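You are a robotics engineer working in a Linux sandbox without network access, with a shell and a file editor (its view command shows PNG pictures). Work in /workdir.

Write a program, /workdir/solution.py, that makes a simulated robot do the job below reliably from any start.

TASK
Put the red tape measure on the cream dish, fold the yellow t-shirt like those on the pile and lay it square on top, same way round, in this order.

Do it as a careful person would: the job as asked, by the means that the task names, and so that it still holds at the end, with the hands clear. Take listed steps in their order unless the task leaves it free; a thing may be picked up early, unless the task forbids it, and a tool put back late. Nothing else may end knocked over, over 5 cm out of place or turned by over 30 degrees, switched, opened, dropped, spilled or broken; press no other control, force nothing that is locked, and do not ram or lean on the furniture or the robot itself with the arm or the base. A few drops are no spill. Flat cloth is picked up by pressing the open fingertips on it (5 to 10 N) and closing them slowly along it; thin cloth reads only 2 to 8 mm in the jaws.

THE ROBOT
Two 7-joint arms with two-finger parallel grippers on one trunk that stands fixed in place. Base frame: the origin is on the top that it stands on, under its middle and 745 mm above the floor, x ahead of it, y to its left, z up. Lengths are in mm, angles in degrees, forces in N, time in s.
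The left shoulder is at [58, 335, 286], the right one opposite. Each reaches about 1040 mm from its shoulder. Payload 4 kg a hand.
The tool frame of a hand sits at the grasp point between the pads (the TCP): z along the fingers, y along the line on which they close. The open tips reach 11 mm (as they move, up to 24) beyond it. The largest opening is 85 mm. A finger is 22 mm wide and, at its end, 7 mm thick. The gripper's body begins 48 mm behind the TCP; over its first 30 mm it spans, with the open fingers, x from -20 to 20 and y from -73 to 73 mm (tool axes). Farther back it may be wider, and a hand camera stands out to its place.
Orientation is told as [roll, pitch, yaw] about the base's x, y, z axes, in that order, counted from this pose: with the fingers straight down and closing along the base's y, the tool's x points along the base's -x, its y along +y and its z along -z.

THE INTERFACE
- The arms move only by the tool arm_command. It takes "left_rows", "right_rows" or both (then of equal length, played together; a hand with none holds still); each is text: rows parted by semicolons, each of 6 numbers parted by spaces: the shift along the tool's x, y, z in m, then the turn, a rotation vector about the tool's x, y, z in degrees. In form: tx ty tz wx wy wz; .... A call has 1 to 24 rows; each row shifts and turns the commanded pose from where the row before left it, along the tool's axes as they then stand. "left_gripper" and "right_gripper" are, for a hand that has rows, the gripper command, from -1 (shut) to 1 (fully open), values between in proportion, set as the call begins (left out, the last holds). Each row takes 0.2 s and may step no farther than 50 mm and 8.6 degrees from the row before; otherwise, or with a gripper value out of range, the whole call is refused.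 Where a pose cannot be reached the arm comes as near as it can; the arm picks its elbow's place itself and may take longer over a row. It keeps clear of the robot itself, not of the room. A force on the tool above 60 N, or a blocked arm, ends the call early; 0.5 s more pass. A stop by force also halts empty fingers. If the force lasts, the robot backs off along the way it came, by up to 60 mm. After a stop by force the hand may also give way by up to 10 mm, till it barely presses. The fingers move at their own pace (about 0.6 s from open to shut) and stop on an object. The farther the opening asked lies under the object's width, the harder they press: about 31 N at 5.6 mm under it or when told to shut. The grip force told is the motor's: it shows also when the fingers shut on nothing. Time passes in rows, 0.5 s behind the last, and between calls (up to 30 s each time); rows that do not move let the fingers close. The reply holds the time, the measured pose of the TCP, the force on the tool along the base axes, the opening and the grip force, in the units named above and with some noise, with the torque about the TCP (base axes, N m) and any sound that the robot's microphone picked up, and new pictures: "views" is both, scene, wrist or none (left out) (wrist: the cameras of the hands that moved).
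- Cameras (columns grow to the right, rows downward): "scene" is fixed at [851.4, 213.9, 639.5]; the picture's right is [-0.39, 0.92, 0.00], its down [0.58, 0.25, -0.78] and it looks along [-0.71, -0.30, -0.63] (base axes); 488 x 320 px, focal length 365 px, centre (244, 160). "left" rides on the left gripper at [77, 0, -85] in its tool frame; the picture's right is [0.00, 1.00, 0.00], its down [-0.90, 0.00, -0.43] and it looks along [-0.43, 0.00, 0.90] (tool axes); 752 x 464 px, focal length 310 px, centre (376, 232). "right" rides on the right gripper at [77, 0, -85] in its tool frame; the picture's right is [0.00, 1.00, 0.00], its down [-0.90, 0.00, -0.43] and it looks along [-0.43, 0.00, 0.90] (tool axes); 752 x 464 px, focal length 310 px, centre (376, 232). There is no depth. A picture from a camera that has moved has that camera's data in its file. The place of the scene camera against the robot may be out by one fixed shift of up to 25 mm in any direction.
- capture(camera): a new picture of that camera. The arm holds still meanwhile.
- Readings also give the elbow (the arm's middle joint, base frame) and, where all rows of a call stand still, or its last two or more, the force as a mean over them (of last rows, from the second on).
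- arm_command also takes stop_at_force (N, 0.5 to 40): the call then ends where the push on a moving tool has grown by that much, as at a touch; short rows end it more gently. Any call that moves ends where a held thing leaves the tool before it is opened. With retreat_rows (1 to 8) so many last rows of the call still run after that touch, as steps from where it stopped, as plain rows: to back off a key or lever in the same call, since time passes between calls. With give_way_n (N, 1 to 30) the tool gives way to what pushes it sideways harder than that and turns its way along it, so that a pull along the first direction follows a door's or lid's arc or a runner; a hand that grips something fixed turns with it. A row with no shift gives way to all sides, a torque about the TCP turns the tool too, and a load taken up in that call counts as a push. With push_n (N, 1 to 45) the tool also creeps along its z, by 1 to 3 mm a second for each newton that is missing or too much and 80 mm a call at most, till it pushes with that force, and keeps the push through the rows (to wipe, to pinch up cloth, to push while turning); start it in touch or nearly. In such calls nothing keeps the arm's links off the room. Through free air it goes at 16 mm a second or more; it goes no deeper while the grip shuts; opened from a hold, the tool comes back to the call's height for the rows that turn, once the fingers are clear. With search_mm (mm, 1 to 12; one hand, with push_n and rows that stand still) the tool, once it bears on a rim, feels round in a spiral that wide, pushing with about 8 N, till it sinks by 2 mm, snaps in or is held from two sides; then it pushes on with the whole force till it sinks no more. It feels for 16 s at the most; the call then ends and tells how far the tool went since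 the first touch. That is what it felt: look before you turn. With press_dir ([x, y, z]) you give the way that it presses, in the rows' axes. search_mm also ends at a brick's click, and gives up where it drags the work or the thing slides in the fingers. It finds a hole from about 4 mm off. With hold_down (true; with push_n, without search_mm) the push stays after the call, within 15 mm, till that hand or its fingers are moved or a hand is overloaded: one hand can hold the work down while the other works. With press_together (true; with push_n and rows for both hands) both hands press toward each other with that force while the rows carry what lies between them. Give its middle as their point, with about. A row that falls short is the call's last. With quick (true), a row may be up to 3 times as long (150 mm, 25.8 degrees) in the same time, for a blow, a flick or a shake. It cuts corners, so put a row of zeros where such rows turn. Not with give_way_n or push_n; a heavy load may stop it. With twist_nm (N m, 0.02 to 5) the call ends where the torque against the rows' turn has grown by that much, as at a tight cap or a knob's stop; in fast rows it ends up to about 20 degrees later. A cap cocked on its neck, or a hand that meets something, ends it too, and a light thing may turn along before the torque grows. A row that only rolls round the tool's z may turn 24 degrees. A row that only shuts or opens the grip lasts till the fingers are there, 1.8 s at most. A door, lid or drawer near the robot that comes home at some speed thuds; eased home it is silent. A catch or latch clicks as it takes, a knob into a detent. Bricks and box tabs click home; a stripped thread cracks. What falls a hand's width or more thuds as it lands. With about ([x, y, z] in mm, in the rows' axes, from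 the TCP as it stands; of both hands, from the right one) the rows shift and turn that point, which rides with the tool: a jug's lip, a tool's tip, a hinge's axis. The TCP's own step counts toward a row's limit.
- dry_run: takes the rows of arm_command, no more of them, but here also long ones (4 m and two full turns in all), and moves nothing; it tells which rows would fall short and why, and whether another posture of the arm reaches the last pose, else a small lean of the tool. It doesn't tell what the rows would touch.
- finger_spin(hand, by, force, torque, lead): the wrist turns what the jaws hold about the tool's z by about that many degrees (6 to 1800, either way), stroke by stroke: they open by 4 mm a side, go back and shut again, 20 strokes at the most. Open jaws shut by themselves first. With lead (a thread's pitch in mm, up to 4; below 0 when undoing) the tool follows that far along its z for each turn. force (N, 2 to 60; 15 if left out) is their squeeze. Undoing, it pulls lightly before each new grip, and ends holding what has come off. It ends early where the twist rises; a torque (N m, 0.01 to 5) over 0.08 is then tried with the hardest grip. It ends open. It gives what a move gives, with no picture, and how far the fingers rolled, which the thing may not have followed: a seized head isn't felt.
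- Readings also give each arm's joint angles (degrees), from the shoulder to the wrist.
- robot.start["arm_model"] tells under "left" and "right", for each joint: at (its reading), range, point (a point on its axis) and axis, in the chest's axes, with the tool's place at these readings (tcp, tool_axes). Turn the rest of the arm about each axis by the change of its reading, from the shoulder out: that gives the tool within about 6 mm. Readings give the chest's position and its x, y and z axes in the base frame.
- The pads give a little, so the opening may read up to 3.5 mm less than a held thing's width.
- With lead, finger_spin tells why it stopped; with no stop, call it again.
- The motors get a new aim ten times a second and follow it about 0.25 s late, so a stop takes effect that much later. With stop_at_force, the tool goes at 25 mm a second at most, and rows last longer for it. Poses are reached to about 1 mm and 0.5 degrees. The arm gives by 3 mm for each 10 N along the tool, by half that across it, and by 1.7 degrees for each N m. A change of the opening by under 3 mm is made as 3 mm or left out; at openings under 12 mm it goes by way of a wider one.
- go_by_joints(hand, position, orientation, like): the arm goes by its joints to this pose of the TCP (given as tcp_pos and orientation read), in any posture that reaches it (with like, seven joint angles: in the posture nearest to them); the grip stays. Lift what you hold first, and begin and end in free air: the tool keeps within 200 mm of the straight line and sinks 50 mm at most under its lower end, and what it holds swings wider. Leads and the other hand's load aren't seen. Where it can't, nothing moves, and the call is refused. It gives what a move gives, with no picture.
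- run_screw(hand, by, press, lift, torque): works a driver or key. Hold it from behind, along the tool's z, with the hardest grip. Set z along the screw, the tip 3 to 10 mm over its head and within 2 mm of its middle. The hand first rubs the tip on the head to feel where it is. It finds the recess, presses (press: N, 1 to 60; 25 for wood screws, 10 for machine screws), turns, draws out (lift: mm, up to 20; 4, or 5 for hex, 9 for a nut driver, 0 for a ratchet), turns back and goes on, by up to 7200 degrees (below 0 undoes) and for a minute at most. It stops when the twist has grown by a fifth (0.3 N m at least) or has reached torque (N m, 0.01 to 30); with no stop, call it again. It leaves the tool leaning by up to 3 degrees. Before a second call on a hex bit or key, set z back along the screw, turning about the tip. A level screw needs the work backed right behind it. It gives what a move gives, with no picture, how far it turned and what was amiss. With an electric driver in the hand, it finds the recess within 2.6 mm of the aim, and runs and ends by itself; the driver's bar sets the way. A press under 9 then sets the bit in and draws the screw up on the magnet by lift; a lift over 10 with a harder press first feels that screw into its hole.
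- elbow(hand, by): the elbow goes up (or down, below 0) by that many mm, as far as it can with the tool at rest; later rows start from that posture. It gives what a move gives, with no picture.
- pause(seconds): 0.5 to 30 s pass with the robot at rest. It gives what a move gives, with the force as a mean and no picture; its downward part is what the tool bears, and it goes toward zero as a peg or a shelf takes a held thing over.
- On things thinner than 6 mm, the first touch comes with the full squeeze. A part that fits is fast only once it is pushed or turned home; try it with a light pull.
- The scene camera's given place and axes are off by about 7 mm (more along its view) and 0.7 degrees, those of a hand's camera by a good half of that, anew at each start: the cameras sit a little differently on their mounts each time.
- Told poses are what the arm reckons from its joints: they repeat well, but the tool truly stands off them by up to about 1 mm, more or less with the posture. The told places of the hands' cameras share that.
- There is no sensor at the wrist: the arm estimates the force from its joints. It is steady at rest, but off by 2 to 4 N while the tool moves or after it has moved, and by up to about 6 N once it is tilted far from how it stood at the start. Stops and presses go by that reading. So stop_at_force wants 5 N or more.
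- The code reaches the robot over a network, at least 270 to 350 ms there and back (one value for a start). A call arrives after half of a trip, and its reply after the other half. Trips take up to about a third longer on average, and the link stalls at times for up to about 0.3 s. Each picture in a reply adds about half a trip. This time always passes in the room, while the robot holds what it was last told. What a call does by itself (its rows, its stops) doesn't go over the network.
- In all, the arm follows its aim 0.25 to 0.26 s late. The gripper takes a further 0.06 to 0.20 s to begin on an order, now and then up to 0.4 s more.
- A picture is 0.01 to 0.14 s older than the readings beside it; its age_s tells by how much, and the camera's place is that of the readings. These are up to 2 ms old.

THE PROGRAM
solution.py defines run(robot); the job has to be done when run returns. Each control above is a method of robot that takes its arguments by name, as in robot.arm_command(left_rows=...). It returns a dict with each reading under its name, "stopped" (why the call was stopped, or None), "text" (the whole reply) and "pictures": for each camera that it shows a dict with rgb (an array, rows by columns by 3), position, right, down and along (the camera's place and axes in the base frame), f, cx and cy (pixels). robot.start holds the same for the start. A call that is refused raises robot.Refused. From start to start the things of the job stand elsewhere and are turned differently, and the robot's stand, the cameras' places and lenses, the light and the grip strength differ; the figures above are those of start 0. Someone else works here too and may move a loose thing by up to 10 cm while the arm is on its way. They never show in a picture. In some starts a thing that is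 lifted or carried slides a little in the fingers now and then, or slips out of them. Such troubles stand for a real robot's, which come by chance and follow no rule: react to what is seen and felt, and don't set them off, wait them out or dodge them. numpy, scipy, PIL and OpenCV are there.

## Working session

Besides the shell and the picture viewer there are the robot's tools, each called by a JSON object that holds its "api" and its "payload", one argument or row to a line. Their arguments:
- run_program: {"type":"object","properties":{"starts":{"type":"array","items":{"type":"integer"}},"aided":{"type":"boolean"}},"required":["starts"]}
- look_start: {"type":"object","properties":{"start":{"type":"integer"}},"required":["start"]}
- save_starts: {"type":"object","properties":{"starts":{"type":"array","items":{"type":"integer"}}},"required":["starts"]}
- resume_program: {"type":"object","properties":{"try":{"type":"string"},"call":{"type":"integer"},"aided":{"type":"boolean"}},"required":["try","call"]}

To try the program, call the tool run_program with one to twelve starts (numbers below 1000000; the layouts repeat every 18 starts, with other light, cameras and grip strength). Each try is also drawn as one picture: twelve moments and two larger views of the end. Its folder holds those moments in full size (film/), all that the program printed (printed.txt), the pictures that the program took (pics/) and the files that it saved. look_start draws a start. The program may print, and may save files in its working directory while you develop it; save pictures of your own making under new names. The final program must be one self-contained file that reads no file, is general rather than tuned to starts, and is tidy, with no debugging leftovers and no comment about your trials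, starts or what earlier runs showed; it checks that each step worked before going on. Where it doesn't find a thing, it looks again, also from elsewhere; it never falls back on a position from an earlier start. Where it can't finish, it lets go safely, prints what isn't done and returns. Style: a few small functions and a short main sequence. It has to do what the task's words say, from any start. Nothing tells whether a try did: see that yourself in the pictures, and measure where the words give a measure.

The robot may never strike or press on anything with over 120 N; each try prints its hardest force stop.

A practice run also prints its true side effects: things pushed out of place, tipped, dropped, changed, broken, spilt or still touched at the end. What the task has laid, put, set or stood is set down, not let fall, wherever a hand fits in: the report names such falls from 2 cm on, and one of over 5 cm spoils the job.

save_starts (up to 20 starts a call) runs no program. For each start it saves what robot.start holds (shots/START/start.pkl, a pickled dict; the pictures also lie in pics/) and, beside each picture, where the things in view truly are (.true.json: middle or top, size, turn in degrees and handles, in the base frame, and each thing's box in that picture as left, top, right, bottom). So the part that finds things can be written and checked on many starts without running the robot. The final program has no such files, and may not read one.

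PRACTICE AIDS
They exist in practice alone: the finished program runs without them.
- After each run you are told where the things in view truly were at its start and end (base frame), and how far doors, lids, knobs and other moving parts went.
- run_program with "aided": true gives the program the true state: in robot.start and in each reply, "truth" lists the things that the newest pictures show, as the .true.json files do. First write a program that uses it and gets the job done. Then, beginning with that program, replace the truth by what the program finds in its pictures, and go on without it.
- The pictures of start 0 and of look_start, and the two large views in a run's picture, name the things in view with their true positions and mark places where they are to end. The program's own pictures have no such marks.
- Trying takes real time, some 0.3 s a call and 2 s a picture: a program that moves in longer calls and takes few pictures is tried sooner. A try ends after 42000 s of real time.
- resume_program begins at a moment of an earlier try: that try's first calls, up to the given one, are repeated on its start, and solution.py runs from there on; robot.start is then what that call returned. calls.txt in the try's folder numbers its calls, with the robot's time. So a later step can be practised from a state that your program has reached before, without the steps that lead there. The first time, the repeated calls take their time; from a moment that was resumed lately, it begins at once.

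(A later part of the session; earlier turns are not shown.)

```bash
cd /workdir; cat dev/parts/f_things.py dev/parts/g_shirt.py
```

```text
# ---------------------------------------------------------------- finding things

class Job:
    """What is known of the room."""

    def __init__(self, robot):
        self.table = Table()
        self.arms = Arms(robot, self.table)
        self.views, self.last_stages = [], []
        self.dish = self.dish_home = self.pile = self.shirt = None
        self.plus_hand = LEFT  # the hand on the +x side of the shirt as it lies face down


def locate(job, finder, name, hints=()):
    """The finder's result from straight above: at the hints, where the survey saw it, then anywhere on the table."""
    sightings = [(view.slant(found), found) for view in job.views for found in finder(view)]
    sightings = [found for _, found in sorted(sightings, key=lambda sighting: sighting[0])]
    for spot in (*hints, *sightings[:3], *job.table.lookouts()):
        for _ in range(3):
            aim, view = spot, job.arms.look(spot)
            spot = min(finder(view), key=view.slant, default=None)
            if spot is None:
                break
            if norm(spot[:2] - aim[:2]) < 20:
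                return spot
    raise Setback(f"the {name} was not found")


def locate_dish(job, *hints):
    job.dish = locate(job, View.dishes, "dish", hints)
    job.table.things["dish"] = [(*job.dish, DISH_RADIUS)]


def locate_pile(job, *hints):
    job.pile = shifted(locate(job, View.piles, "pile", hints), (0, -FOLDED_LENGTH / 2))
    job.table.things["pile"] = [(*place(job.pile, spot), 58) for spot in product((-42, 42), (55, 112, 170))]
    sides = place(job.pile, [(-HALF_WIDTH, 100), (HALF_WIDTH, 100)])
    job.plus_hand = min((LEFT, RIGHT), key=lambda hand: (norm(sides[::SIDE[hand]] - SHOULDERS[:, :2], axis=1) ** 4).sum())


def locate_shirt(job):
    """Begins with the yellowest thing that the survey saw off the pile."""
    blobs = [(np.median(view.yellowness[inside]), centroid(outline)) for view in job.views for outline, inside in view.cloths(25)
             if area(outline) > 10000 and clearance(centroid(outline), job.table.things["pile"]) > 60]
    spot = max(blobs, key=lambda blob: blob[0], default=(0, job.table.spots(100).mean(0)))[1]
    examine(job, np.array([*spot, 0]), [(0, 0)])


def feel_table(job):
    arms, spots = job.arms, job.table.spots(30)
    spot = spots[np.argmax(np.minimum(job.table.room(spots), 110) - remoteness(LEFT, spots) - norm(spots - (380, 200), axis=1) / 20)]
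    yaw = easy_yaw(LEFT, spot, 180)
    arms.approach({LEFT: pose(spot, 130, yaw)}, 40)
    arms.move({LEFT: [pose(spot, height, yaw) for height in (60, 35)]})
    arms.move({LEFT: [pose(spot, -20, yaw)]}, step=3, stop_at_force=6)
    arms.stay([LEFT], 6, push_n=6)
    if abs(arms.poses[LEFT, 2]) < 15:
        job.table.z += arms.poses[LEFT, 2]
    arms.take(arms.reading)


def survey(job):
    for spot, yaw in (((380, 300), 180), ((340, 270), 265), ((420, 250), 95), ((330, 150), 150)):
        job.arms.approach({hand: pose((spot[0], spot[1] * SIDE[hand]), 410, 180 + (yaw - 180) * SIDE[hand]) for hand in (LEFT, RIGHT)})
        for hand in (LEFT, RIGHT):
            job.views.append(job.arms.view(hand))
    job.table.find_edges(job.views)
    locate_pile(job)
    locate_dish(job)
    tape = locate(job, View.tapes, "tape measure")
    locate_shirt(job)
    middle, radius = cv2.minEnclosingCircle(job.shirt.outline.astype(np.float32))
    job.table.things.update(shirt=[(*middle, radius - 10)], tape=[(*tape, TAPE_RADIUS)])
    feel_table(job)
    del job.table.things["tape"]
    return True


# ---------------------------------------------------------------- the tape measure and the dish

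def hover_over(job, hand, finder, thing, offset, yaw):
    """Holds the hand over a thing, at that offset, and returns where its own camera sees the thing."""
    job.arms.approach({hand: pose(thing + offset, HOVER, yaw)})
    seen = min(finder(job.arms.view(hand)), key=lambda found: norm(found - thing), default=None)
    if seen is None or norm(seen - thing) > 20:
        raise Setback("a thing is not where it was")
    return seen


def move_tape(job, tape):
    arms = job.arms
    options = [{hand: [pose(spot, 5, easy_yaw(hand, (tape + job.dish) / 2, yaw)) for spot in (tape, job.dish)]}
               for hand in (LEFT, RIGHT) for yaw in range(0, 360, 30)]
    (hand, (pick, drop)), = arms.easiest(options).items()
    pick[:2] = hover_over(job, hand, View.tapes, tape, 0, pick[3])
    cloth = job.table.things["pile"] + job.table.things.get("shirt", [])
    lift = 45 if clearance(np.linspace(tape, job.dish, 20), cloth).min() > TAPE_RADIUS else 90
    arms.move({hand: [pose(pick, height, pick[3]) for height in (70, 42, 30)]}, 80)
    arms.move({hand: [pose(pick, 4, pick[3])]}, stop_at_force=8)
    if arms.poses[hand, 2] > 12:
        raise Setback("the fingers came down on something")
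    arms.stay([hand], 2, 40)
    if not 45 < arms.read(hand, "gripper_width") < 64:
        raise Setback("the tape measure was missed")
    arms.holding.add(hand)
    arms.move({hand: [pose(pick, lift, pick[3]), pose(drop, lift, drop[3]), pose(drop, 38, drop[3])]}, step=30)
    arms.move({hand: [pose(drop, 3, drop[3])]}, step=3, stop_at_force=5)
    if arms.poses[hand, 2] > DISH_HEIGHT - 1:
        arms.move({hand: [pose(drop, lift, drop[3]), pose(pick, lift, pick[3]), pose(pick, 38, pick[3])]}, step=30)
        arms.move({hand: [pose(pick, 3, pick[3])]}, step=3, stop_at_force=5)
    arms.holding.clear()
    arms.stay([hand], 1, 66)


def put_tape_on_dish(job):
    locate_dish(job, job.dish)
    seen = list(job.arms.look(job.dish).tapes())
    tape = locate(job, View.tapes, "tape measure", seen)
    if norm(tape - job.dish) < DISH_RADIUS - TAPE_RADIUS - 8:
        return True
    move_tape(job, tape)


def slide_dish(job, goal):
    """Pushes the dish over the table, with its rim between the open fingers."""
    arms = job.arms
    locate_dish(job, job.dish)
    if norm(goal - job.dish) < 18:
        return True
    way = unit(goal - job.dish)
    options = [choice for hand in (LEFT, RIGHT)
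               for choice in half_turns({hand: [pose(spot - 65 * way, 9, heading(way)) for spot in (job.dish, goal)]})]
    (hand, path), = arms.easiest(options).items()
    yaw = path[0, 3]
    behind = hover_over(job, hand, View.dishes, job.dish, -20 * way, yaw) - 72 * way
    arms.move({hand: [pose(behind, height, yaw) for height in (100, 55, 36)]}, 60)
    arms.move({hand: [pose(behind, 9, yaw)]}, stop_at_force=8)
    if arms.poses[hand, 2] > DISH_HEIGHT - 6:
        raise Setback("the fingers came down on something")
    job.dish = goal
    arms.move({hand: [pose(goal - back * way, 9, yaw) for back in (58, 70)]}, step=16)


# ---------------------------------------------------------------- the shirt's stages and the room that they need

SHAPES = {"flat": garment(OPEN_SIDE, OPEN_SIDE), "plus open": garment(OPEN_SIDE, FOLDED_SIDE),
          "minus open": garment(FOLDED_SIDE, OPEN_SIDE), "strip": garment(FOLDED_SIDE, FOLDED_SIDE),
          "packet": garment(PACKET_SIDE, PACKET_SIDE)}
AFTER_FOLD = {"flat": {1: "minus open", -1: "plus open"}, "plus open": {1: "strip"}, "minus open": {-1: "strip"}}
HEM = [(x, LENGTH) for x in range(-150, 151, 15)] + list(product((-HEM_HALF, HEM_HALF), range(LENGTH - 120, LENGTH, 15)))
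CUFF_LINE = 165  # where the hands end, along the shirt, when they lay it down by its sleeves
TAIL_LENGTH = 370
BITE, FOLD_LINE, SEAM_GRIP, HAND_GAP, PACKET_GRIP = 24, 78, 365, 154, 62
DRAG_PRICE = 4

Shirt = namedtuple("Shirt", "stage frame outline")


def both(x, *ys):
    return [[(x, y), (-x, y)] for y in ys]


def find_hem(outline):
    """The shirt's frame as its two squarest corners give it, and how far its lower part is from that."""
    tree, found = cKDTree(outline), []
    for direction in range(0, 360, 10):
        plus, minus = corner(outline, direction - 45), corner(outline, direction + 45)
        frame = shifted(np.array([*(plus + minus)[:2] / 2, heading(plus - minus) + 90]), (0, -LENGTH))
        found.append((frame, tree.query(place(frame, HEM))[0].mean()))
    return min(found, key=lambda hem: hem[1])


def examine(job, frame, spots=((0, 110), (0, 350)), stages=()):
    """Looks at these spots of the frame, and notes whether the shirt is at one of the stages or at which earlier one."""
    chart, spots, elsewhere = Chart(job.table), list(place(frame, spots)), job.table.lookouts()
    middle = np.mean(spots, 0)
    for looks in range(12):
        chart.add(job.arms.look(spots.pop(0)), 12 if "packet" in stages else 5)
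        outline, unseen, printed = chart.garment_near(middle)
        if not spots:
            spots = [elsewhere.pop()] if outline is None and elsewhere else list(unseen[len(unseen) // 2:][:1])
        if not spots:
            break
    if outline is None:
        raise Setback("the t-shirt was not found")
    fits = [(*fit(outline, SHAPES[stage], [frame[2]]), stage) for stage in stages]
    hem, misfit = find_hem(outline)
    fits.append((*fit(outline, SHAPES["flat"], [hem[2]]), "face up" if printed else "flat"))
    frame, agreement, stage = max(fits, key=lambda found: found[1])
    if agreement < 0.7:
        frame, stage = hem, "hem out" if misfit < 11 else "crumpled"
    job.shirt = Shirt(stage, frame, outline)


def tail_need(job, frames):
    holds = [[(0, 0), (0, TAIL_LENGTH)]]
    return (job.table.crowding(frames, np.vstack(both(70, 120, TAIL_LENGTH + 50))) + handling(frames, holds, [1 - job.plus_hand])
            + remoteness(1 - job.plus_hand, place(frames, (0, TAIL_LENGTH + 80))))


def hem_out_need(job, frames):
    zone = np.vstack(both(225, CUFF_LINE - 10) + both(HEM_HALF + 15, LENGTH + 30))
    holds = both(215, CUFF_LINE - 20, LENGTH + 100) + both(HEM_HALF, LENGTH)
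    return job.table.crowding(frames, zone) + job.table.crowding(frames, zone + (0, 90), True) + handling(frames, holds)


def side_need(job, frames, stage, side):
    zone = np.array([(-70, 45), (128, 60), (262, 105), (178, SEAM_GRIP), (155, LENGTH), (-70, LENGTH)]) * (side, 1)
    holds = np.array([[(220, CUFF[1]), (134, SEAM_GRIP)], [(-70, CUFF[1]), (10, SEAM_GRIP)]]) * (side, 1)
    later = fold_need(job, frames, AFTER_FOLD[stage][side])
    return job.table.crowding(frames, zone) + handling(frames, holds) + np.minimum(later, DRAG_PRICE + np.sqrt(later) / 4)


def fold_need(job, frames, stage):
    """How much room the folds that are still to come lack, with the shirt in each of the frames."""
    if stage in AFTER_FOLD:
        return np.min([side_need(job, frames, stage, side) for side in AFTER_FOLD[stage]], 0)
    zone = np.vstack(both(HALF_WIDTH, -20, LENGTH + 15))
    return job.table.crowding(frames, zone) + handling(frames, both(HAND_GAP / 2, 20, LENGTH - 15), [job.plus_hand])


def flat_need(job, frames):
    swept = np.vstack(both(100, -70) + both(CUFF[0], 20, CUFF[1]) + both(HEM_HALF, LENGTH + 20))
    holds = both(HEM_HALF - 15, 0, LENGTH)
    return job.table.crowding(frames, swept, True) / 3 + handling(frames, holds, [job.plus_hand]) + fold_need(job, frames, "flat")


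def site(job, need):
    return job.table.best_site(lambda frames: need(job, frames))


def dish_parking(job):
    """Where the dish has to wait so that the shirt can be spread out; its own place if that will do."""
    table = job.table
    heap = table.things.pop("shirt")
    with_dish = sum(site(job, need)[1] for need in (tail_need, hem_out_need, flat_need))
    dish = table.things.pop("dish")
    sites = [site(job, need) for need in (tail_need, hem_out_need, flat_need)]
    spots = table.spots(15)
    ways = np.linspace(job.dish, spots, 12)
    fingers = spots + 65 * unit(spots - job.dish)
    cost = lack(DISH_RADIUS + 15 - np.minimum(table.room(ways), clearance(ways, heap))).sum(0) + norm(spots - job.dish, axis=1) / 200
    cost += np.minimum(remoteness(LEFT, fingers), remoteness(RIGHT, fingers))
    cost += sum(lack(420 - norm(spots - place(frame, (0, LENGTH / 2)), axis=1)) / 20 for frame, _ in sites[1:])
    table.things["dish"] = dish
    return spots[cost.argmin()] if with_dish > sum(least for _, least in sites) + DRAG_PRICE - 1 else job.dish
```

```bash
cd /workdir; cat dev/parts/h_steps.py; echo ------; cat dev/x1.py; echo -----; cat dev/hook.py; cat dev/mk.sh dev/build.sh
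```

```text
# ---------------------------------------------------------------- spreading the shirt out

def draw_out(job, tip, facing):
    """Hangs the shirt from a tip and trails it on the table, its print up; the other hand takes the far sleeve."""
    arms, holder, tail = job.arms, 1 - job.plus_hand, site(job, tail_need)[0]
    start = place(tail, (0, TAIL_LENGTH))
    options = []
    for side in (90, -90):
        first = easy_yaw(holder, tip, tip[2] + side)
        turned = easy_yaw(holder, start, first + tail[2] - facing - 25)
        stations = [pose(place(tail, (0, y)), height, turned) for y, height in ((TAIL_LENGTH, 465), (TAIL_LENGTH - 65, 400), (0, 180))]
        options.append({holder: [pose(tip, 130, first), pose((tip[:2] + start) / 2, 470, first), *stations]})
    path = arms.easiest(options)[holder]
    yaws = {holder: path[0][3]}
    pinch(arms, sight(arms, {holder: tip}, yaws, 8), yaws, 32)
    arms.move({holder: path[:3]})
    arms.move({holder: path[3:]})
    outlines = [outline for outline, _ in arms.look(start, HOVER).cloths()]
    outlines = [outline[clearance(outline, job.table.things["pile"]) > 30] for outline in outlines]
    if not sum(map(len, outlines)):
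        raise Setback("the shirt's far end was not found")
    end = corner(np.vstack(outlines), tail[2])
    grasp(arms, {job.plus_hand: end}, {job.plus_hand: [pose(end, 300, tail[2])]}, 32)


def lay_by_sleeves(job):
    """Stretches the shirt between the hands and lays it down with its hem trailing."""
    arms, frame = job.arms, site(job, hem_out_need)[0]
    end = shifted(frame, (0, CUFF_LINE), 180)
    first = min((LEFT, RIGHT), key=lambda hand: handling(end[None], both(215, 0, -360), [hand])[0])
    sides = {first: 1, 1 - first: -1}

    def hanging(hand, half):
        return pose(place(end, (sides[hand] * half, -220)), 370, end[2] + 90)

    half = min(norm(np.diff(arms.poses[:, :2], axis=0)) / 2, 185)
    paths = arms.easiest(half_turns({hand: [hanging(hand, half), *sweep(end, side * 215, 290)] for hand, side in sides.items()}))
    arms.move({hand: [arms.poses[hand] + pose((0, 0), 150, 0), path[0]] for hand, path in paths.items()})
    arms.move({hand: [pose(hanging(hand, 250), 370, path[0, 3])] for hand, path in paths.items()}, step=5, stop_at_force=5)
    half = norm(np.diff(arms.poses[:, :2], axis=0)) / 2 - 10
    lay(arms, {hand: [pose(station, station[2], paths[hand][0, 3]) for station in sweep(end, side * half, 290)] for hand, side in sides.items()})
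    examine(job, frame, [(0, 300)])
    return frame, {hand: -side for hand, side in sides.items()}


def unfold(job):
    """From any state, gets a sleeve into each hand and the hem out on the table."""
    stage, frame, outline = job.shirt
    if stage == "face up":
        tip = corner(outline, frame[2] - 100)
    else:
        middle = centroid(outline)
        tip = corner(outline, heading(outline[norm(outline - middle, axis=1).argmax()] - middle))
    draw_out(job, tip, tip[2] + 180 * (stage == "face up"))
    frame, sides = lay_by_sleeves(job)
    if job.shirt.stage == "crumpled":  # one hand had a corner of the hem, and the sleeve trails behind it
        outline = job.shirt.outline
        sleeve = max((corner(outline, frame[2] + turn) for turn in (-45, 45)), key=lambda tip: np.abs(local(frame, tip)).sum())
        grips = {hand: sleeve if side * local(frame, sleeve)[0] > 0 else corner(outline, frame[2] - 125 * side) for hand, side in sides.items()}
        grasp(job.arms, grips, {hand: [] for hand in grips}, 32)
        lay_by_sleeves(job)


def lay_flat(job):
    """Lifts the shirt by the corners of its hem and lays it out at full length."""
    _, frame, outline = job.shirt
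    goal = site(job, flat_need)[0]
    end = shifted(goal, (0, LENGTH - 25))
    grips = [np.array([*corner(outline, frame[2] + turn)[:2], frame[2] + 0.7 * turn]) for turn in (-45, 45)]
    grips, _ = share_out(grips, [[grip] for grip in grips])
    paths = {}
    for hand, grip in grips.items():
        across = (HEM_HALF - 17) * (1 if hand == job.plus_hand else -1)
        held = np.sign(local(frame, grip)[0]) * abs(across)
        paths[hand] = [pose(place(frame, (held, LENGTH - back)), height, frame[2] + 90) for back, height in ((50, 150), (150, 440))]
        paths[hand] += sweep(end, across, 395)
    paths = grasp(job.arms, grips, paths, 34)
    job.arms.move({hand: path[:3] for hand, path in paths.items()})
    lay(job.arms, {hand: path[3:] for hand, path in paths.items()})
    examine(job, goal)


# ---------------------------------------------------------------- folding

def side_grips(shirt, side):
    """The tip of that side's sleeve, and its seam above the hem."""
    x, y = local(shirt.frame, shirt.outline).T
    spots = [side * x - 0.35 * np.abs(y - CUFF[1]) - 1000 * (y > 220), side * x - np.abs(y - SEAM_GRIP)]
    return [np.array([*shirt.outline[merit.argmax()], shirt.frame[2] - 90 * side]) for merit in spots]


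def make_room(job):
    """Drags the shirt by one side, if that is worth it for the next folds; tells whether it did."""
    stage, frame, _ = job.shirt
    least, best = fold_need(job, frame[None], stage)[0] - DRAG_PRICE, None
    for side in (1, -1):
        grips = side_grips(job.shirt, side)
        held = local(frame, np.array(grips)) - (side * BITE, 0)
        taking = handling(frame[None], [held])[0] + lack(25 - job.table.room(np.array(grips)[:, :2])).sum()

        def cost(frames):
            shift = local(frame, place(frames[:, None], held)) - held
            dragging = lack(-10 - side * shift[..., 0]).sum(-1) + (shift ** 2 @ (1e-5, 1e-4)).sum(-1)
            return taking + dragging + handling(frames, [held]) + fold_need(job, frames, stage)

        if taking < least:
            goal, total = job.table.best_site(cost)
            if total < least:
                least, best = total, (grips, held, goal)
    if best is None:
        return False
    grips, held, goal = best
    goal[2] = frame[2] + wrap(goal[2] - frame[2])
    middle = held.mean(0)
    stations = np.linspace(shifted(frame, middle), shifted(goal, middle), 6)
    paths = [[pose(place(station, spot - middle), 6, station[2]) for station in stations] for spot in held]
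    lay(job.arms, grasp(job.arms, *share_out(grips, paths), BITE, 4))
    examine(job, goal, stages=[stage])
    return True


def fold_side(job):
    stage, frame, _ = job.shirt
    side = min(AFTER_FOLD[stage], key=lambda side: side_need(job, frame[None], stage, side)[0])
    grips, paths = side_grips(job.shirt, side), []
    for grip in grips:
        start = place(grip, (0, -BITE))
        x, y = local(frame, start)
        paths.append(arc(start, place(frame, (2 * side * FOLD_LINE - x, y)), frame[2], 0.6, 12))
    lay(job.arms, grasp(job.arms, *share_out(grips, paths), BITE))
    examine(job, frame, stages=[AFTER_FOLD[stage][side], stage])


def middle_at(shirt, length):
    x, y = local(shirt.frame, shirt.outline).T
    x = x[np.argsort(np.abs(y - length))[:40]]
    return (x.min() + x.max()) / 2


def fold_in_half(job):
    """Brings the hem over to the shoulders."""
    shirt, bite = job.shirt, 32
    grips, paths = [], []
    for across in (HAND_GAP / 2, -HAND_GAP / 2):
        grips.append(shifted(shirt.frame, (middle_at(shirt, LENGTH - 40) + across, LENGTH)))
        end = place(shirt.frame, (middle_at(shirt, 70) + across, 28 + bite))
        paths.append(arc(place(grips[-1], (0, -bite)), end, shirt.frame[2] + 90, 0.75, 14))
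    lay(job.arms, grasp(job.arms, *share_out(grips, paths, [job.plus_hand]), bite, 7, straight=True))
    examine(job, shirt.frame, [(0, 100)], ["packet", "strip"])


def lay_on_pile(job):
    """Takes hem and shoulders together, and turns the packet over as it goes down on the pile."""
    locate_pile(job, place(job.pile, (0, FOLDED_LENGTH / 2)))
    frame, pile, hang = job.shirt.frame, job.pile, FOLDED_LENGTH - PACKET_GRIP
    top = PILE_HEIGHT + 15
    grips, paths = [], []
    for across in (HAND_GAP / 2, -HAND_GAP / 2):
        grips.append(shifted(frame, (middle_at(job.shirt, 70) + across, 22), 180))
        path = [pose(place(frame, (across, PACKET_GRIP + 0.7 * hang * (1 - np.cos(angle)))), 4 + (hang + 20) * np.sin(angle), frame[2] + 90)
                for angle in np.linspace(0, np.pi / 2, 8)[1:]]
        path.append(pose(path[-1], top + hang + 15, frame[2] + 90))
        path.append(pose(place(pile, (-across, FOLDED_LENGTH)), top + hang + 15, pile[2] + 90))
        paths.append(path + [pose(place(pile, (-across, FOLDED_LENGTH - (hang + 8) * np.sin(angle))), top + hang * np.cos(angle) ** 1.3,
                                  pile[2] + 90, 20 * np.sin(angle) * vec(pile[2])) for angle in np.linspace(0, 1.57, 14)])
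    paths = grasp(job.arms, *share_out(grips, paths, [job.plus_hand]), PACKET_GRIP - 22, 9, straight=True)
    job.arms.move({hand: path[:9] for hand, path in paths.items()}, step=32)
    lay(job.arms, {hand: path[9:] for hand, path in paths.items()})
    job.arms.look(place(pile, (0, FOLDED_LENGTH / 2)))
    return True


def advance_shirt(job):
    stage = job.shirt.stage
    if stage == "unknown":
        examine(job, job.shirt.frame, stages=job.last_stages)
        return
    job.last_stages = [stage] if stage in SHAPES else []
    try:
        if stage in ("crumpled", "face up"):
            unfold(job)
        elif stage == "hem out":
            lay_flat(job)
        elif stage == "packet":
            return lay_on_pile(job)
        elif not make_room(job):
            fold_in_half(job) if stage == "strip" else fold_side(job)
    except Setback:
        job.shirt = job.shirt._replace(stage="unknown")
        raise


def persist(job, step, turns, *details):
    """Repeats a step until it finds its work done, letting go safely after each setback."""
    for _ in range(turns):
        try:
            if step(job, *details):
                return True
        except (Setback, job.arms.robot.Refused) as setback:
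            print("Setback:", setback)
            let_go(job.arms)
    return False


def run(robot):
    job = Job(robot)
    if not (persist(job, survey, 2) and persist(job, put_tape_on_dish, 6)):
        print("Not done: the tape measure is not on the dish, and the t-shirt is not folded.")
        return
    home, parking = job.dish, dish_parking(job)
    if parking is not home:
        persist(job, slide_dish, 4, parking)
    if not persist(job, advance_shirt, 30):
        print("Not done: the t-shirt does not lie folded on the pile.")
    if parking is not home and not persist(job, slide_dish, 5, home):
        print("Not done: the dish is not back in its place.")
    job.arms.approach({})
------
V = hook.variant()
def test(job):
    print(V)
    frame, pile, hang = job.shirt.frame, job.pile, FOLDED_LENGTH - PACKET_GRIP
    top = PILE_HEIGHT + V.get('top',18); tilt = 16
    grips, paths = [], []
    for across in (HAND_GAP / 2, -HAND_GAP / 2):
        grips.append(shifted(frame, (middle_at(job.shirt, 70) + across, 22), 180))
        path = [pose(place(frame, (across, PACKET_GRIP + 0.7 * hang * (1 - np.cos(angle)))), 8 + (hang + 20) * np.sin(angle), frame[2] + 90, tilt * np.cos(angle) * vec(frame[2]))
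                for angle in np.linspace(0, np.pi / 2, 8)[1:]]
        path.append(pose(path[-1], top + hang + 15, frame[2] + 90))
        path.append(pose(place(pile, (-across, FOLDED_LENGTH)), top + hang + 15, pile[2] + 90))
        paths.append(path + [pose(place(pile, (-across, FOLDED_LENGTH - (hang + 8) * np.sin(angle))), top + hang * np.cos(angle) ** 1.3,
                                  pile[2] + 90, V.get('end',40) * np.sin(angle) * vec(pile[2])) for angle in np.linspace(0, 1.57, 14)])
    if V.get('probe'):
        a=job.arms
        for y in (-25,62):
            ps={h:pose(place(frame,(77*SIDE[h],y)),0,277) for h in (0,1)}
            if y<0: a.approach({h:p+pose((0,0),130,0) for h,p in ps.items()},0)
            a.move({h:[p+pose((0,0),z,0) for z in (45,25,12 if y>0 else 4)] for h,p in ps.items()})
            for f in (3,6,10,18): a.stay([0,1],6 if f==3 else 3,push_n=f)
            a.move({h:[p+pose((0,0),45,0)] for h,p in ps.items()})
    globals()['PRESS']=V.get('press',10)
    paths = grasp(job.arms, *share_out(grips, paths, [job.plus_hand]), V['bite'], V['T'], straight=True)
    hook.snap(job,'left')
    job.arms.move({hand: path[:9] for hand, path in paths.items()}, step=32)
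    hook.snap(job,'left')
    job.arms.move({hand: path[9:] for hand, path in paths.items()}, step=36); hook.snap(job,'left')
    job.arms.release({hand: pile[2]+180 for hand in paths}); hook.snap(job,'left')
    job.arms.look(place(pile, (0, FOLDED_LENGTH / 2))); hook.result(globals(),job)
-----
# dev wrapper: logs calls and steps to log.txt, pickles job state (s<call>.pkl) at step boundaries
import sys, time, pickle, traceback, functools, os
import numpy as np
I=lambda a:np.round(np.asarray(a,float)).astype(int).tolist()
class Stop(BaseException): pass
class Spy:
    def __init__(s,r,G,n=0): s.r=r; s.start=r.start; s.Refused=r.Refused; s.n=n; s.t0=time.time(); s.G=G; s.truth={}; s.note(r.start); s.time=0; s.npic=0
    def note(s,r):
        new={}
        for t in r.get('truth') or []:
            if t['name'] not in new or t['centre'][2]>new[t['name']]['centre'][2]: new[t['name']]=t
        s.truth.update(new)
    def __getattr__(s,name):
        def call(**kw):
            try: r=getattr(s.r,name)(**kw)
            except s.Refused as e: print('REFUSED',name,e); s.n+=1; raise
            s.n+=1; s.note(r); s.time=r.get('time_s',s.time)
            if name=='capture':
                s.npic+=1; print(f"  {s.n} pic#{s.npic} {kw['camera']}"); return r
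            hs=[h for h in ('left','right') if h+'_rows' in kw or kw.get('hand')==h]
            print(f"  {s.n} t={r['time_s']:.0f}",'' if name=='arm_command' else name,*(f"{h[0]}:{I(r[h+'_tcp_pos'])}{I(r[h+'_orientation'])} F{I(r[h+'_wrist_force'])}{' z%.1f'%r[h+'_tcp_pos'][2] if 'push_n' in kw else ''} w{r[h+'_gripper_width']} q{I(np.array(r[h+'_joint angles'])[[0,1,2,6]])}".replace(', ',',') for h in hs),*(k for k in kw if k in('push_n','stop_at_force')),('STOP '+r['stopped'][:170]) if r['stopped'] else '',*('NOTE '+t[:260] for t in r['text'].split('\n') if 'reach' in t or 'sound' in t or 'heard' in t))
            return r
        return call
def state(job):
    d={k:v for k,v in vars(job).items() if k not in('arms','views','table','shirt')}
    return dict(job=d,table=dict(vars(job.table)),shirt=tuple(job.shirt) if job.shirt else None,truth=getattr(job.arms.robot,'truth',{}))
def restore(G,job,st):
    vars(job).update(st['job']); vars(job.table).update(st['table']); job.shirt=G['Shirt'](*st['shirt']) if st['shirt'] else None
def instrument(G,save=True):
    def trace(name,after=None):
        f=G[name]
        @functools.wraps(f)
        def g(*a,**k):
            job=a[0]; r=job.arms.robot
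            if not after:
                print(f'== {name} call {r.n} t={r.time:.0f} real={time.time()-r.t0:.0f}')
                if save: pickle.dump(state(job),open(f's{r.n:03d}_{name}.pkl','wb'))
                if G.get('_stop') and G['_stop'](name,job): raise Stop()
            out=f(*a,**k)
            if after: after(job,out,a)
            return out
        G[name]=g
    def exam(job,out,a):
        r=job.arms.robot; t=r.truth.get('yellow t-shirt',{}); sh=job.shirt
        ag=G['fit'](sh.outline,G['SHAPES'][sh.stage],[sh.frame[2]])[1] if sh.stage in G['SHAPES'] else 0
        print('-> shirt',sh.stage,I(sh.frame),'agree %.2f hem %.1f area %.0f'%(ag,G['find_hem'](sh.outline)[1],G['area'](sh.outline)/1000),'open',t.get('lies_open'),'pic#%d'%r.npic,str(I(G['local'](sh.frame,np.array(t['own_corners'])))).replace(' ','') if 'own_corners' in t and sh.stage!='crumpled' else '')
        if save: pickle.dump(dict(state(job),npic=r.npic),open(f'e{r.n:03d}.pkl','wb'))
    for n in G['_steps']:
        if n in G: trace(n)
    trace('examine',exam)
    trace('site',lambda job,out,a:print('-> site',a[1].__name__,I(out[0]),'%.1f'%out[1]))
    trace('feel_table',lambda job,out,a:print('-> table z %.1f'%job.table.z,I(G['heading'](job.table.normals)),I(job.table.distances),job.arms.robot.truth.get('cream dish',{}).get('foot_top_z')))
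    def loc(job,out,a):
        t=job.arms.robot.truth.get({'d':'cream dish','p':'folded yellow t-shirt','t':'red tape measure'}[a[2][0]])
        print('-> found',a[2],I(out),'err',t and I(out[:2]-t['centre'][:2]))
    trace('locate',loc)
    trace('dish_parking',lambda job,out,a:print('-> parking',I(job.dish),I(out)))
STEPS='survey move_tape slide_dish unfold lay_by_sleeves lay_flat make_room fold_side fold_in_half lay_on_pile tidy_pile'.split()
def wrap(G,stop=None,resume=None,limit=900):
    main=G['run']; G['_steps']=STEPS; G['_stop']=lambda n,job:(job.arms.robot.time>limit and not job.arms.holding) or (stop and stop(n,job))
    def run(robot):
        out=sys.stdout; sys.stdout=open('log.txt','a',buffering=1); instrument(G)
        try:
            if resume:
                path,f=resume; job=G['Job'](Spy(robot,G,int(os.path.basename(path)[1:4]))); restore(G,job,pickle.load(open(path,'rb'))); job.arms.take(robot.start); f(job)
            else: main(Spy(robot,G))
        except Stop: print('STOPPED BY HOOK')
        except Exception: print('CRASH',traceback.format_exc())
        print('END'); sys.stdout=out
    return run
def variant():
    """pops the next line of dev/queue.txt"""
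    import fcntl
    with open('/workdir/dev/queue.txt','r+') as f:
        fcntl.flock(f,fcntl.LOCK_EX); ls=f.read().split('\n'); f.seek(0); f.truncate(); f.write('\n'.join(ls[1:]))
    return eval(ls[0])
def snap(job,cam='scene'):
    r=job.arms.robot; r.capture(camera=cam); t=r.truth['yellow t-shirt']
    print('-> snap pic#%d z hem/sleeve/neck'%r.npic,[round(c[2]) for c in [*t['own_corners'],t['neck']]])
def result(G,job):
    t=job.arms.robot.truth['yellow t-shirt']; c=G['local'](job.pile,np.array(t['corners']))
    print('-> result box',str(I(c)).replace(' ',''),'neck',I(G['local'](job.pile,np.array(t['neck']))),'own',str(I(G['local'](job.pile,np.array(t['own_corners'])))).replace(' ',''),'top',round(t['top_z']-job.table.z),'pic#%d'%job.arms.robot.npic)
# mk.sh 'args for hook.wrap' -> solution.py with dev wrapper
bash /workdir/dev/build.sh; cp /workdir/dev/sol.py /workdir/solution.py
printf '\n\nimport sys; sys.path.insert(0, "/workdir/dev"); import hook\n%s\nrun = hook.wrap(globals(), %s)\n' "$2" "$1" >> /workdir/solution.py
cat /workdir/dev/parts/[a-z]_*.py > /workdir/dev/sol.py
```

```bash
cd /workdir; cat dev/ex.py; cat dev/geo.py; cat dev/sum.py; ls runs | tail -30
```

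```text
# ex.py cols res run:e<call> | run:p<pic#> ... : ortho crops of the examine results / pictures
import sys; sys.path.insert(0,'/workdir/dev')
from sol import *
from geo import *
cols,res=int(sys.argv[1]),float(sys.argv[2]); I=[]; R=float(__import__('os').environ.get('R',330))
for a in sys.argv[3:]:
    run,items=a.split(':'); run=run.replace('_','_start') if 'start' not in run else run
    for it in (items.split(',') if items!='all' else [f.split('/')[-1][:-4] for f in sorted(glob.glob(f'/workdir/runs/{run}/e*.pkl'))]):
        st=L(f'/workdir/runs/{run}/e{int(it[1:]):03d}.pkl') if it[0]=='e' else L(sorted(glob.glob(f'/workdir/runs/{run}/s*.pkl'))[-1])
        z=st['table']['z']; F=pics(run)
        if it[0]=='e': stage,fr,ol=st['shirt'][:3]; c=(ol.min(0)+ol.max(0))/2; ps=[P(F[st['npic']-i]) for i in ((1,0) if stage not in('packet','crumpled','hem out') else (0,))]; h=5
        else:
            ps=[P(F[int(it[1:])])]; p=ps[0]; c=p['position'][:2]+77*unit(p['along'][:2]); h=5 if it[0]=='p' else 65
        im=None
        for p in ps:
            o,ok=ortho(p,z+h,c[0]-R,c[0]+R,c[1]-R,c[1]+R,res); m,_=ortho(dict(p,rgb=past_fingers(p['rgb'].shape[:2]).astype(np.uint8)),z+h,c[0]-R,c[0]+R,c[1]-R,c[1]+R,res)
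            if im is None: im=o
            else: im[m>0]=o[m>0]
        im=(255*(im[...,::-1]/255)**0.8).astype(np.uint8).copy(); px=lambda q:((np.asarray(q)[...,:2]-c+R)/res)[...,::-1].astype(np.int32)
        if it[0]=='e':
            cv2.polylines(im,[px(ol)],True,(255,255,0),1)
            if stage!='crumpled': cv2.polylines(im,[px(place(fr,SHAPES.get(stage,SHAPES['flat'])))],True,(255,0,255),1)
            t=st['truth'].get('yellow t-shirt')
            for k,q in zip(('h','H','s','S','c'),[*t['own_corners'],t['neck']] if t else []): cv2.putText(im,k,tuple((px(np.array(q))+[-4,4]).tolist()),0,0.45,(0,0,255),2)
        if it[0]=='q': cv2.polylines(im,[px(place(st['job']['pile'],SHAPES['packet']))],True,(255,0,255),1)
        cv2.putText(im,run.replace('start','')+' '+it+' '+(stage if it[0]=='e' else ''),(3,12),0,0.42,(0,255,0),1); I.append(im)
sheet(I,cols)
import numpy as np, cv2, pickle, json
def project(p, P):
    d = np.asarray(P, float) - p['position']
    z = d @ p['along']
    return np.stack([p['cx'] + p['f'] * (d @ p['right']) / z, p['cy'] + p['f'] * (d @ p['down']) / z], -1), z
def unproject(p, uv, z):
    uv = np.asarray(uv, float)
    r = p['along'] + ((uv[..., :1] - p['cx']) * p['right'] + (uv[..., 1:] - p['cy']) * p['down']) / p['f']
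    return p['position'] + r * ((z - p['position'][2]) / r[..., 2:])
def ortho(p, z, x0, x1, y0, y1, res):
    X, Y = np.meshgrid(np.arange(x0, x1, res), np.arange(y0, y1, res), indexing='ij')
    uv, d = project(p, np.stack([X, Y, np.full_like(X, z, dtype=float)], -1))
    uv[d < 10] = -10
    uv = uv.astype(np.float32) - 0.5
    im = cv2.remap(p['rgb'], uv[..., 0], uv[..., 1], cv2.INTER_LINEAR)
    h, w = p['rgb'].shape[:2]
    return im, (uv[..., 0] >= 0) & (uv[..., 0] <= w - 1) & (uv[..., 1] >= 0) & (uv[..., 1] <= h - 1)
def truth(s):
    seen = {}
    for k in ('scene', 'right', 'left'):
        for t in json.load(open(f'/workdir/shots/{s}/pics/000_{k}.true.json'))['things']:
            if t['name'] not in seen or t['centre'][2] > seen[t['name']]['centre'][2]: seen[t['name']] = t
    return seen
def L(f): return pickle.load(open(f, 'rb'))
def P(f):
    """picture dict from a runs/*/pics/*.png"""
    d={k:(np.array(v) if isinstance(v,list) else v) for k,v in json.load(open(f[:-4]+'.json')).items()}; d['rgb']=cv2.imread(f)[...,::-1].copy(); return d
import glob, re
def pics(run):
    """captured pictures of a try, 1-based like pic# in the log"""
    return [None]+[f for f in sorted(glob.glob(f'/workdir/runs/{run}/pics/*.png'),key=lambda f:int(f.split('/')[-1].split('_')[0])) if not f.split('/')[-1].startswith('000')]
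def job_at(G,f):
    import hook
    class J: pass
    j=J(); j.table=G['Table'](); hook.restore(G,j,L(f)); return j
def sheet(I,cols,out='/workdir/dev/v.png'):
    H=max(i.shape[0] for i in I); W=max(i.shape[1] for i in I); I=[np.pad(i,((0,H-i.shape[0]),(0,W-i.shape[1]),(0,0))) for i in I]
    I=I+[I[0]*0]*(-len(I)%cols); cv2.imwrite(out,np.vstack([np.hstack(I[i:i+cols]) for i in range(0,len(I),cols)]))
# compact one-paragraph summary per try: sum.py runprefix...
import sys,glob,re
for a in sys.argv[1:]:
  for d in sorted(glob.glob(f'/workdir/runs/{a}' if 'start' in a else f'/workdir/runs/{a}*'),key=lambda d:int(d.split('start')[-1])):
    out=[]; n=0
    for l in open(d+'/log.txt'):
        l=l.rstrip()
        if m:=re.match(r'  (\d+) ',l): n=m[1]
        if m:=re.match(r'== (\w+) call (\d+)',l):
            if out and out[-1].startswith('make_room@'+m[2]): out.pop()
            if m[1]!='survey' or m[2]!='0': out.append(f'{m[1]}@{m[2]}')
        elif m:=re.match(r'-> shirt (.*?) \[.*agree (\S+) hem (\S+) area (\S+) open (\S+) (pic#\d+)',l): out.append(f'<{m[1]} '+(f'a{m[2]}' if m[2]!='0.00' else f'h{m[3]}')+f' o{m[5]} e{n}>')
        elif l.startswith(('Setback','Not done','REFUSED','CRASH','!!')) or re.match(r'\w*Error',l): out.append(f'!{n}:'+l.replace('Setback: ','').replace('; the commanded pose is now the measured one','')[:90]+'!')
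        elif m:=re.search(r'NOTE.*?\(row \d+: (.*?);',l): out.append('('+m[1][:40]+')')
        elif l.startswith('-> result'): out.append(l[3:])
    print('##',d.split('/')[-1],*out)
024_start10
024_start11
024_start13
024_start15
024_start17
024_start2
024_start3
024_start4
024_start5
024_start7
025_start0
025_start10
025_start15
025_start17
025_start2
025_start3
025_start5
025_start6
025_start7
025_start9
026_start15
027_start15
028_start15
029_start15
030_start15
031_start15
032_start15
033_start15
034_start15
035_start15
```

```bash
cd /workdir; python3 dev/sum.py 025
```

```text
## 025_start0 <crumpled h24.8 o0.24 e24> move_tape@34 slide_dish@48 slide_dish@55 unfold@57 !72:the cloth's edge is not where it was! <crumpled h33.4 o0.17 e84> unfold@84 !84:the arms have no way there! <crumpled h11.5 o0.17 e88> unfold@88 !92:stopped in row 8 (right hand): the arm was blocked! <crumpled h16.8 o0.17 e99> unfold@99 !103:no cloth under the hand! (the arm would meet the other arm) !104:an arm fell short! <crumpled h17.7 o0.17 e109> unfold@109 (the arm would meet the other arm) !111:an arm fell short! <crumpled h17.8 o0.17 e116> unfold@116 (the arm would meet the other arm) !117:an arm fell short! <crumpled h14.2 o0.17 e121> unfold@121 (the arm would meet the other arm) !123:an arm fell short! <crumpled h18.5 o0.17 e128> unfold@128 !133:no cloth under the hand! (the arm would meet the other arm) !134:an arm fell short! <hem out h11.0 o0.17 e141> lay_flat@141 !145:the cloth's edge is not where it was! <crumpled h18.4 o0.17 e150> unfold@150
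## 025_start2 <crumpled h23.4 o0.24 e24> move_tape@34 unfold@48 !61:the cloth's edge is not where it was! <crumpled h35.6 o0.18 e73> unfold@73 !88:the cloth's edge is not where it was! <crumpled h45.4 o0.16 e99> unfold@99 !113:the cloth's edge is not where it was! <crumpled h35.9 o0.18 e123> unfold@123 lay_by_sleeves@142 <hem out h9.8 o0.45 e155> lay_flat@155 <hem out h9.9 o0.45 e172> lay_flat@172 <hem out h8.0 o0.76 e192> lay_flat@192
## 025_start3 <crumpled h24.0 o0.24 e22> move_tape@32 slide_dish@46 slide_dish@54 unfold@56 lay_by_sleeves@75 <hem out h3.7 o0.71 e85> lay_flat@85 <flat a0.99 o0.93 e104> fold_side@104 <minus open a0.90 o0.68 e119> fold_side@119 <strip a0.99 o0.48 e134> fold_in_half@134 <packet a0.97 o0.26 e148> lay_on_pile@148 slide_dish@165 !171:the fingers came down on something! slide_dish@174 !180:the fingers came down on something! slide_dish@183
## 025_start5 <crumpled h23.1 o0.24 e23> move_tape@34 !39:the tape measure was missed! move_tape@49 slide_dish@63 slide_dish@72 unfold@77 !96:stopped in row 2 (left hand): the held thing left the tool! <crumpled h38.9 o0.19 e108> unfold@108 (the arm would meet the robot's body) !123:an arm fell short! <hem out h9.4 o0.35 e133> lay_flat@133 <hem out h10.8 o0.8 e158> lay_flat@158 <crumpled h14.0 o0.86 e178> unfold@178
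## 025_start6 <crumpled h24.0 o0.24 e24> move_tape@34 unfold@48 lay_by_sleeves@67 !70:a hand has lost its hold! <crumpled h44.4 o0.16 e87> unfold@87 lay_by_sleeves@108 <hem out h10.9 o0.47 e120> lay_flat@120 <hem out h9.1 o0.54 e138> lay_flat@138 <hem out h5.5 o0.66 e157> lay_flat@157 <hem out h6.7 o0.67 e175> lay_flat@175
## 025_start7 <crumpled h22.7 o0.24 e24> move_tape@34 !41:the tape measure was missed! move_tape@52 slide_dish@67 (the arm would meet the robot's body) !76:an arm fell short! slide_dish@79 (the arm would meet the robot's body) !89:an arm fell short! slide_dish@92 (the arm would meet the robot's body) !98:an arm fell short! slide_dish@101 (the arm would meet the robot's body) !106:an arm fell short! unfold@109 (the arm would meet the robot's body) !112:an arm fell short! <crumpled h24.7 o0.24 e119> unfold@119 (the arm would meet the robot's body) !122:an arm fell short! <crumpled h23.4 o0.24 e129> unfold@129 (the arm would meet the robot's body) !132:an arm fell short! <crumpled h23.6 o0.24 e139> unfold@139 (the arm would meet the robot's body) !142:an arm fell short! <crumpled h23.2 o0.24 e149> unfold@149 (the arm would meet the robot's body) !152:an arm fell short! <crumpled h23.8 o0.24 e159> unfold@159 (the arm would meet the robot's body) !162:an arm fell short! <crumpled h23.9 o0.24 e170> unfold@170 (the arm would meet the robot's body) !173:an arm fell short! <crumpled h25.3 o0.24 e180> unfold@180 (the arm would meet the robot's body) !183:an arm fell short! <crumpled h24.6 o0.24 e190> unfold@190 (the arm would meet the robot's body) !193:an arm fell short! <crumpled h23.0 o0.24 e200> unfold@200
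## 025_start9 <crumpled h25.8 o0.24 e24> move_tape@34 slide_dish@49 slide_dish@56 slide_dish@67 unfold@69 lay_by_sleeves@88 <hem out h5.4 o0.72 e98> lay_flat@98 <flat a0.79 o0.93 e118> fold_side@118 <plus open a0.85 o0.69 e134> fold_side@134 <strip a0.96 o0.46 e148> make_room@148 <crumpled h17.8 o0.46 e163> unfold@163 lay_by_sleeves@183 <hem out h10.8 o0.5 e194> lay_flat@194
## 025_start10 <crumpled h22.6 o0.24 e24> move_tape@34 !40:the tape measure was missed! move_tape@50 unfold@67 !81:the cloth's edge is not where it was! <crumpled h40.2 o0.17 e92> unfold@92 !106:the cloth's edge is not where it was! <crumpled h36.5 o0.18 e118> unfold@118 !132:the cloth's edge is not where it was! <crumpled h41.6 o0.15 e142> unfold@142 !156:the cloth's edge is not where it was! <crumpled h32.8 o0.19 e168> unfold@168 !183:the cloth's edge is not where it was! <crumpled h38.9 o0.17 e193> unfold@193
## 025_start15 <crumpled h25.5 o0.24 e22> move_tape@32 unfold@46 lay_by_sleeves@65 <hem out h8.1 o0.68 e74> lay_flat@74 <flat a0.87 o0.95 e94> fold_side@94 <plus open a0.89 o0.68 e111> fold_side@111 <strip a0.99 o0.47 e126> make_room@126 <strip a0.97 o0.49 e141> fold_in_half@141 <packet a1.00 o0.25 e155> lay_on_pile@155
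## 025_start17 <crumpled h24.8 o0.24 e25> move_tape@37 !43:the tape measure was missed! move_tape@53 slide_dish@67 slide_dish@76 unfold@78 lay_by_sleeves@99 <hem out h4.2 o0.65 e112> lay_flat@112 <flat a0.86 o0.93 e132> fold_side@132 <minus open a0.93 o0.7 e147> fold_side@147 <strip a0.74 o0.45 e161> fold_in_half@161 !169:the fingers shut on nothing! <crumpled h21.1 o0.45 e178> unfold@178
```

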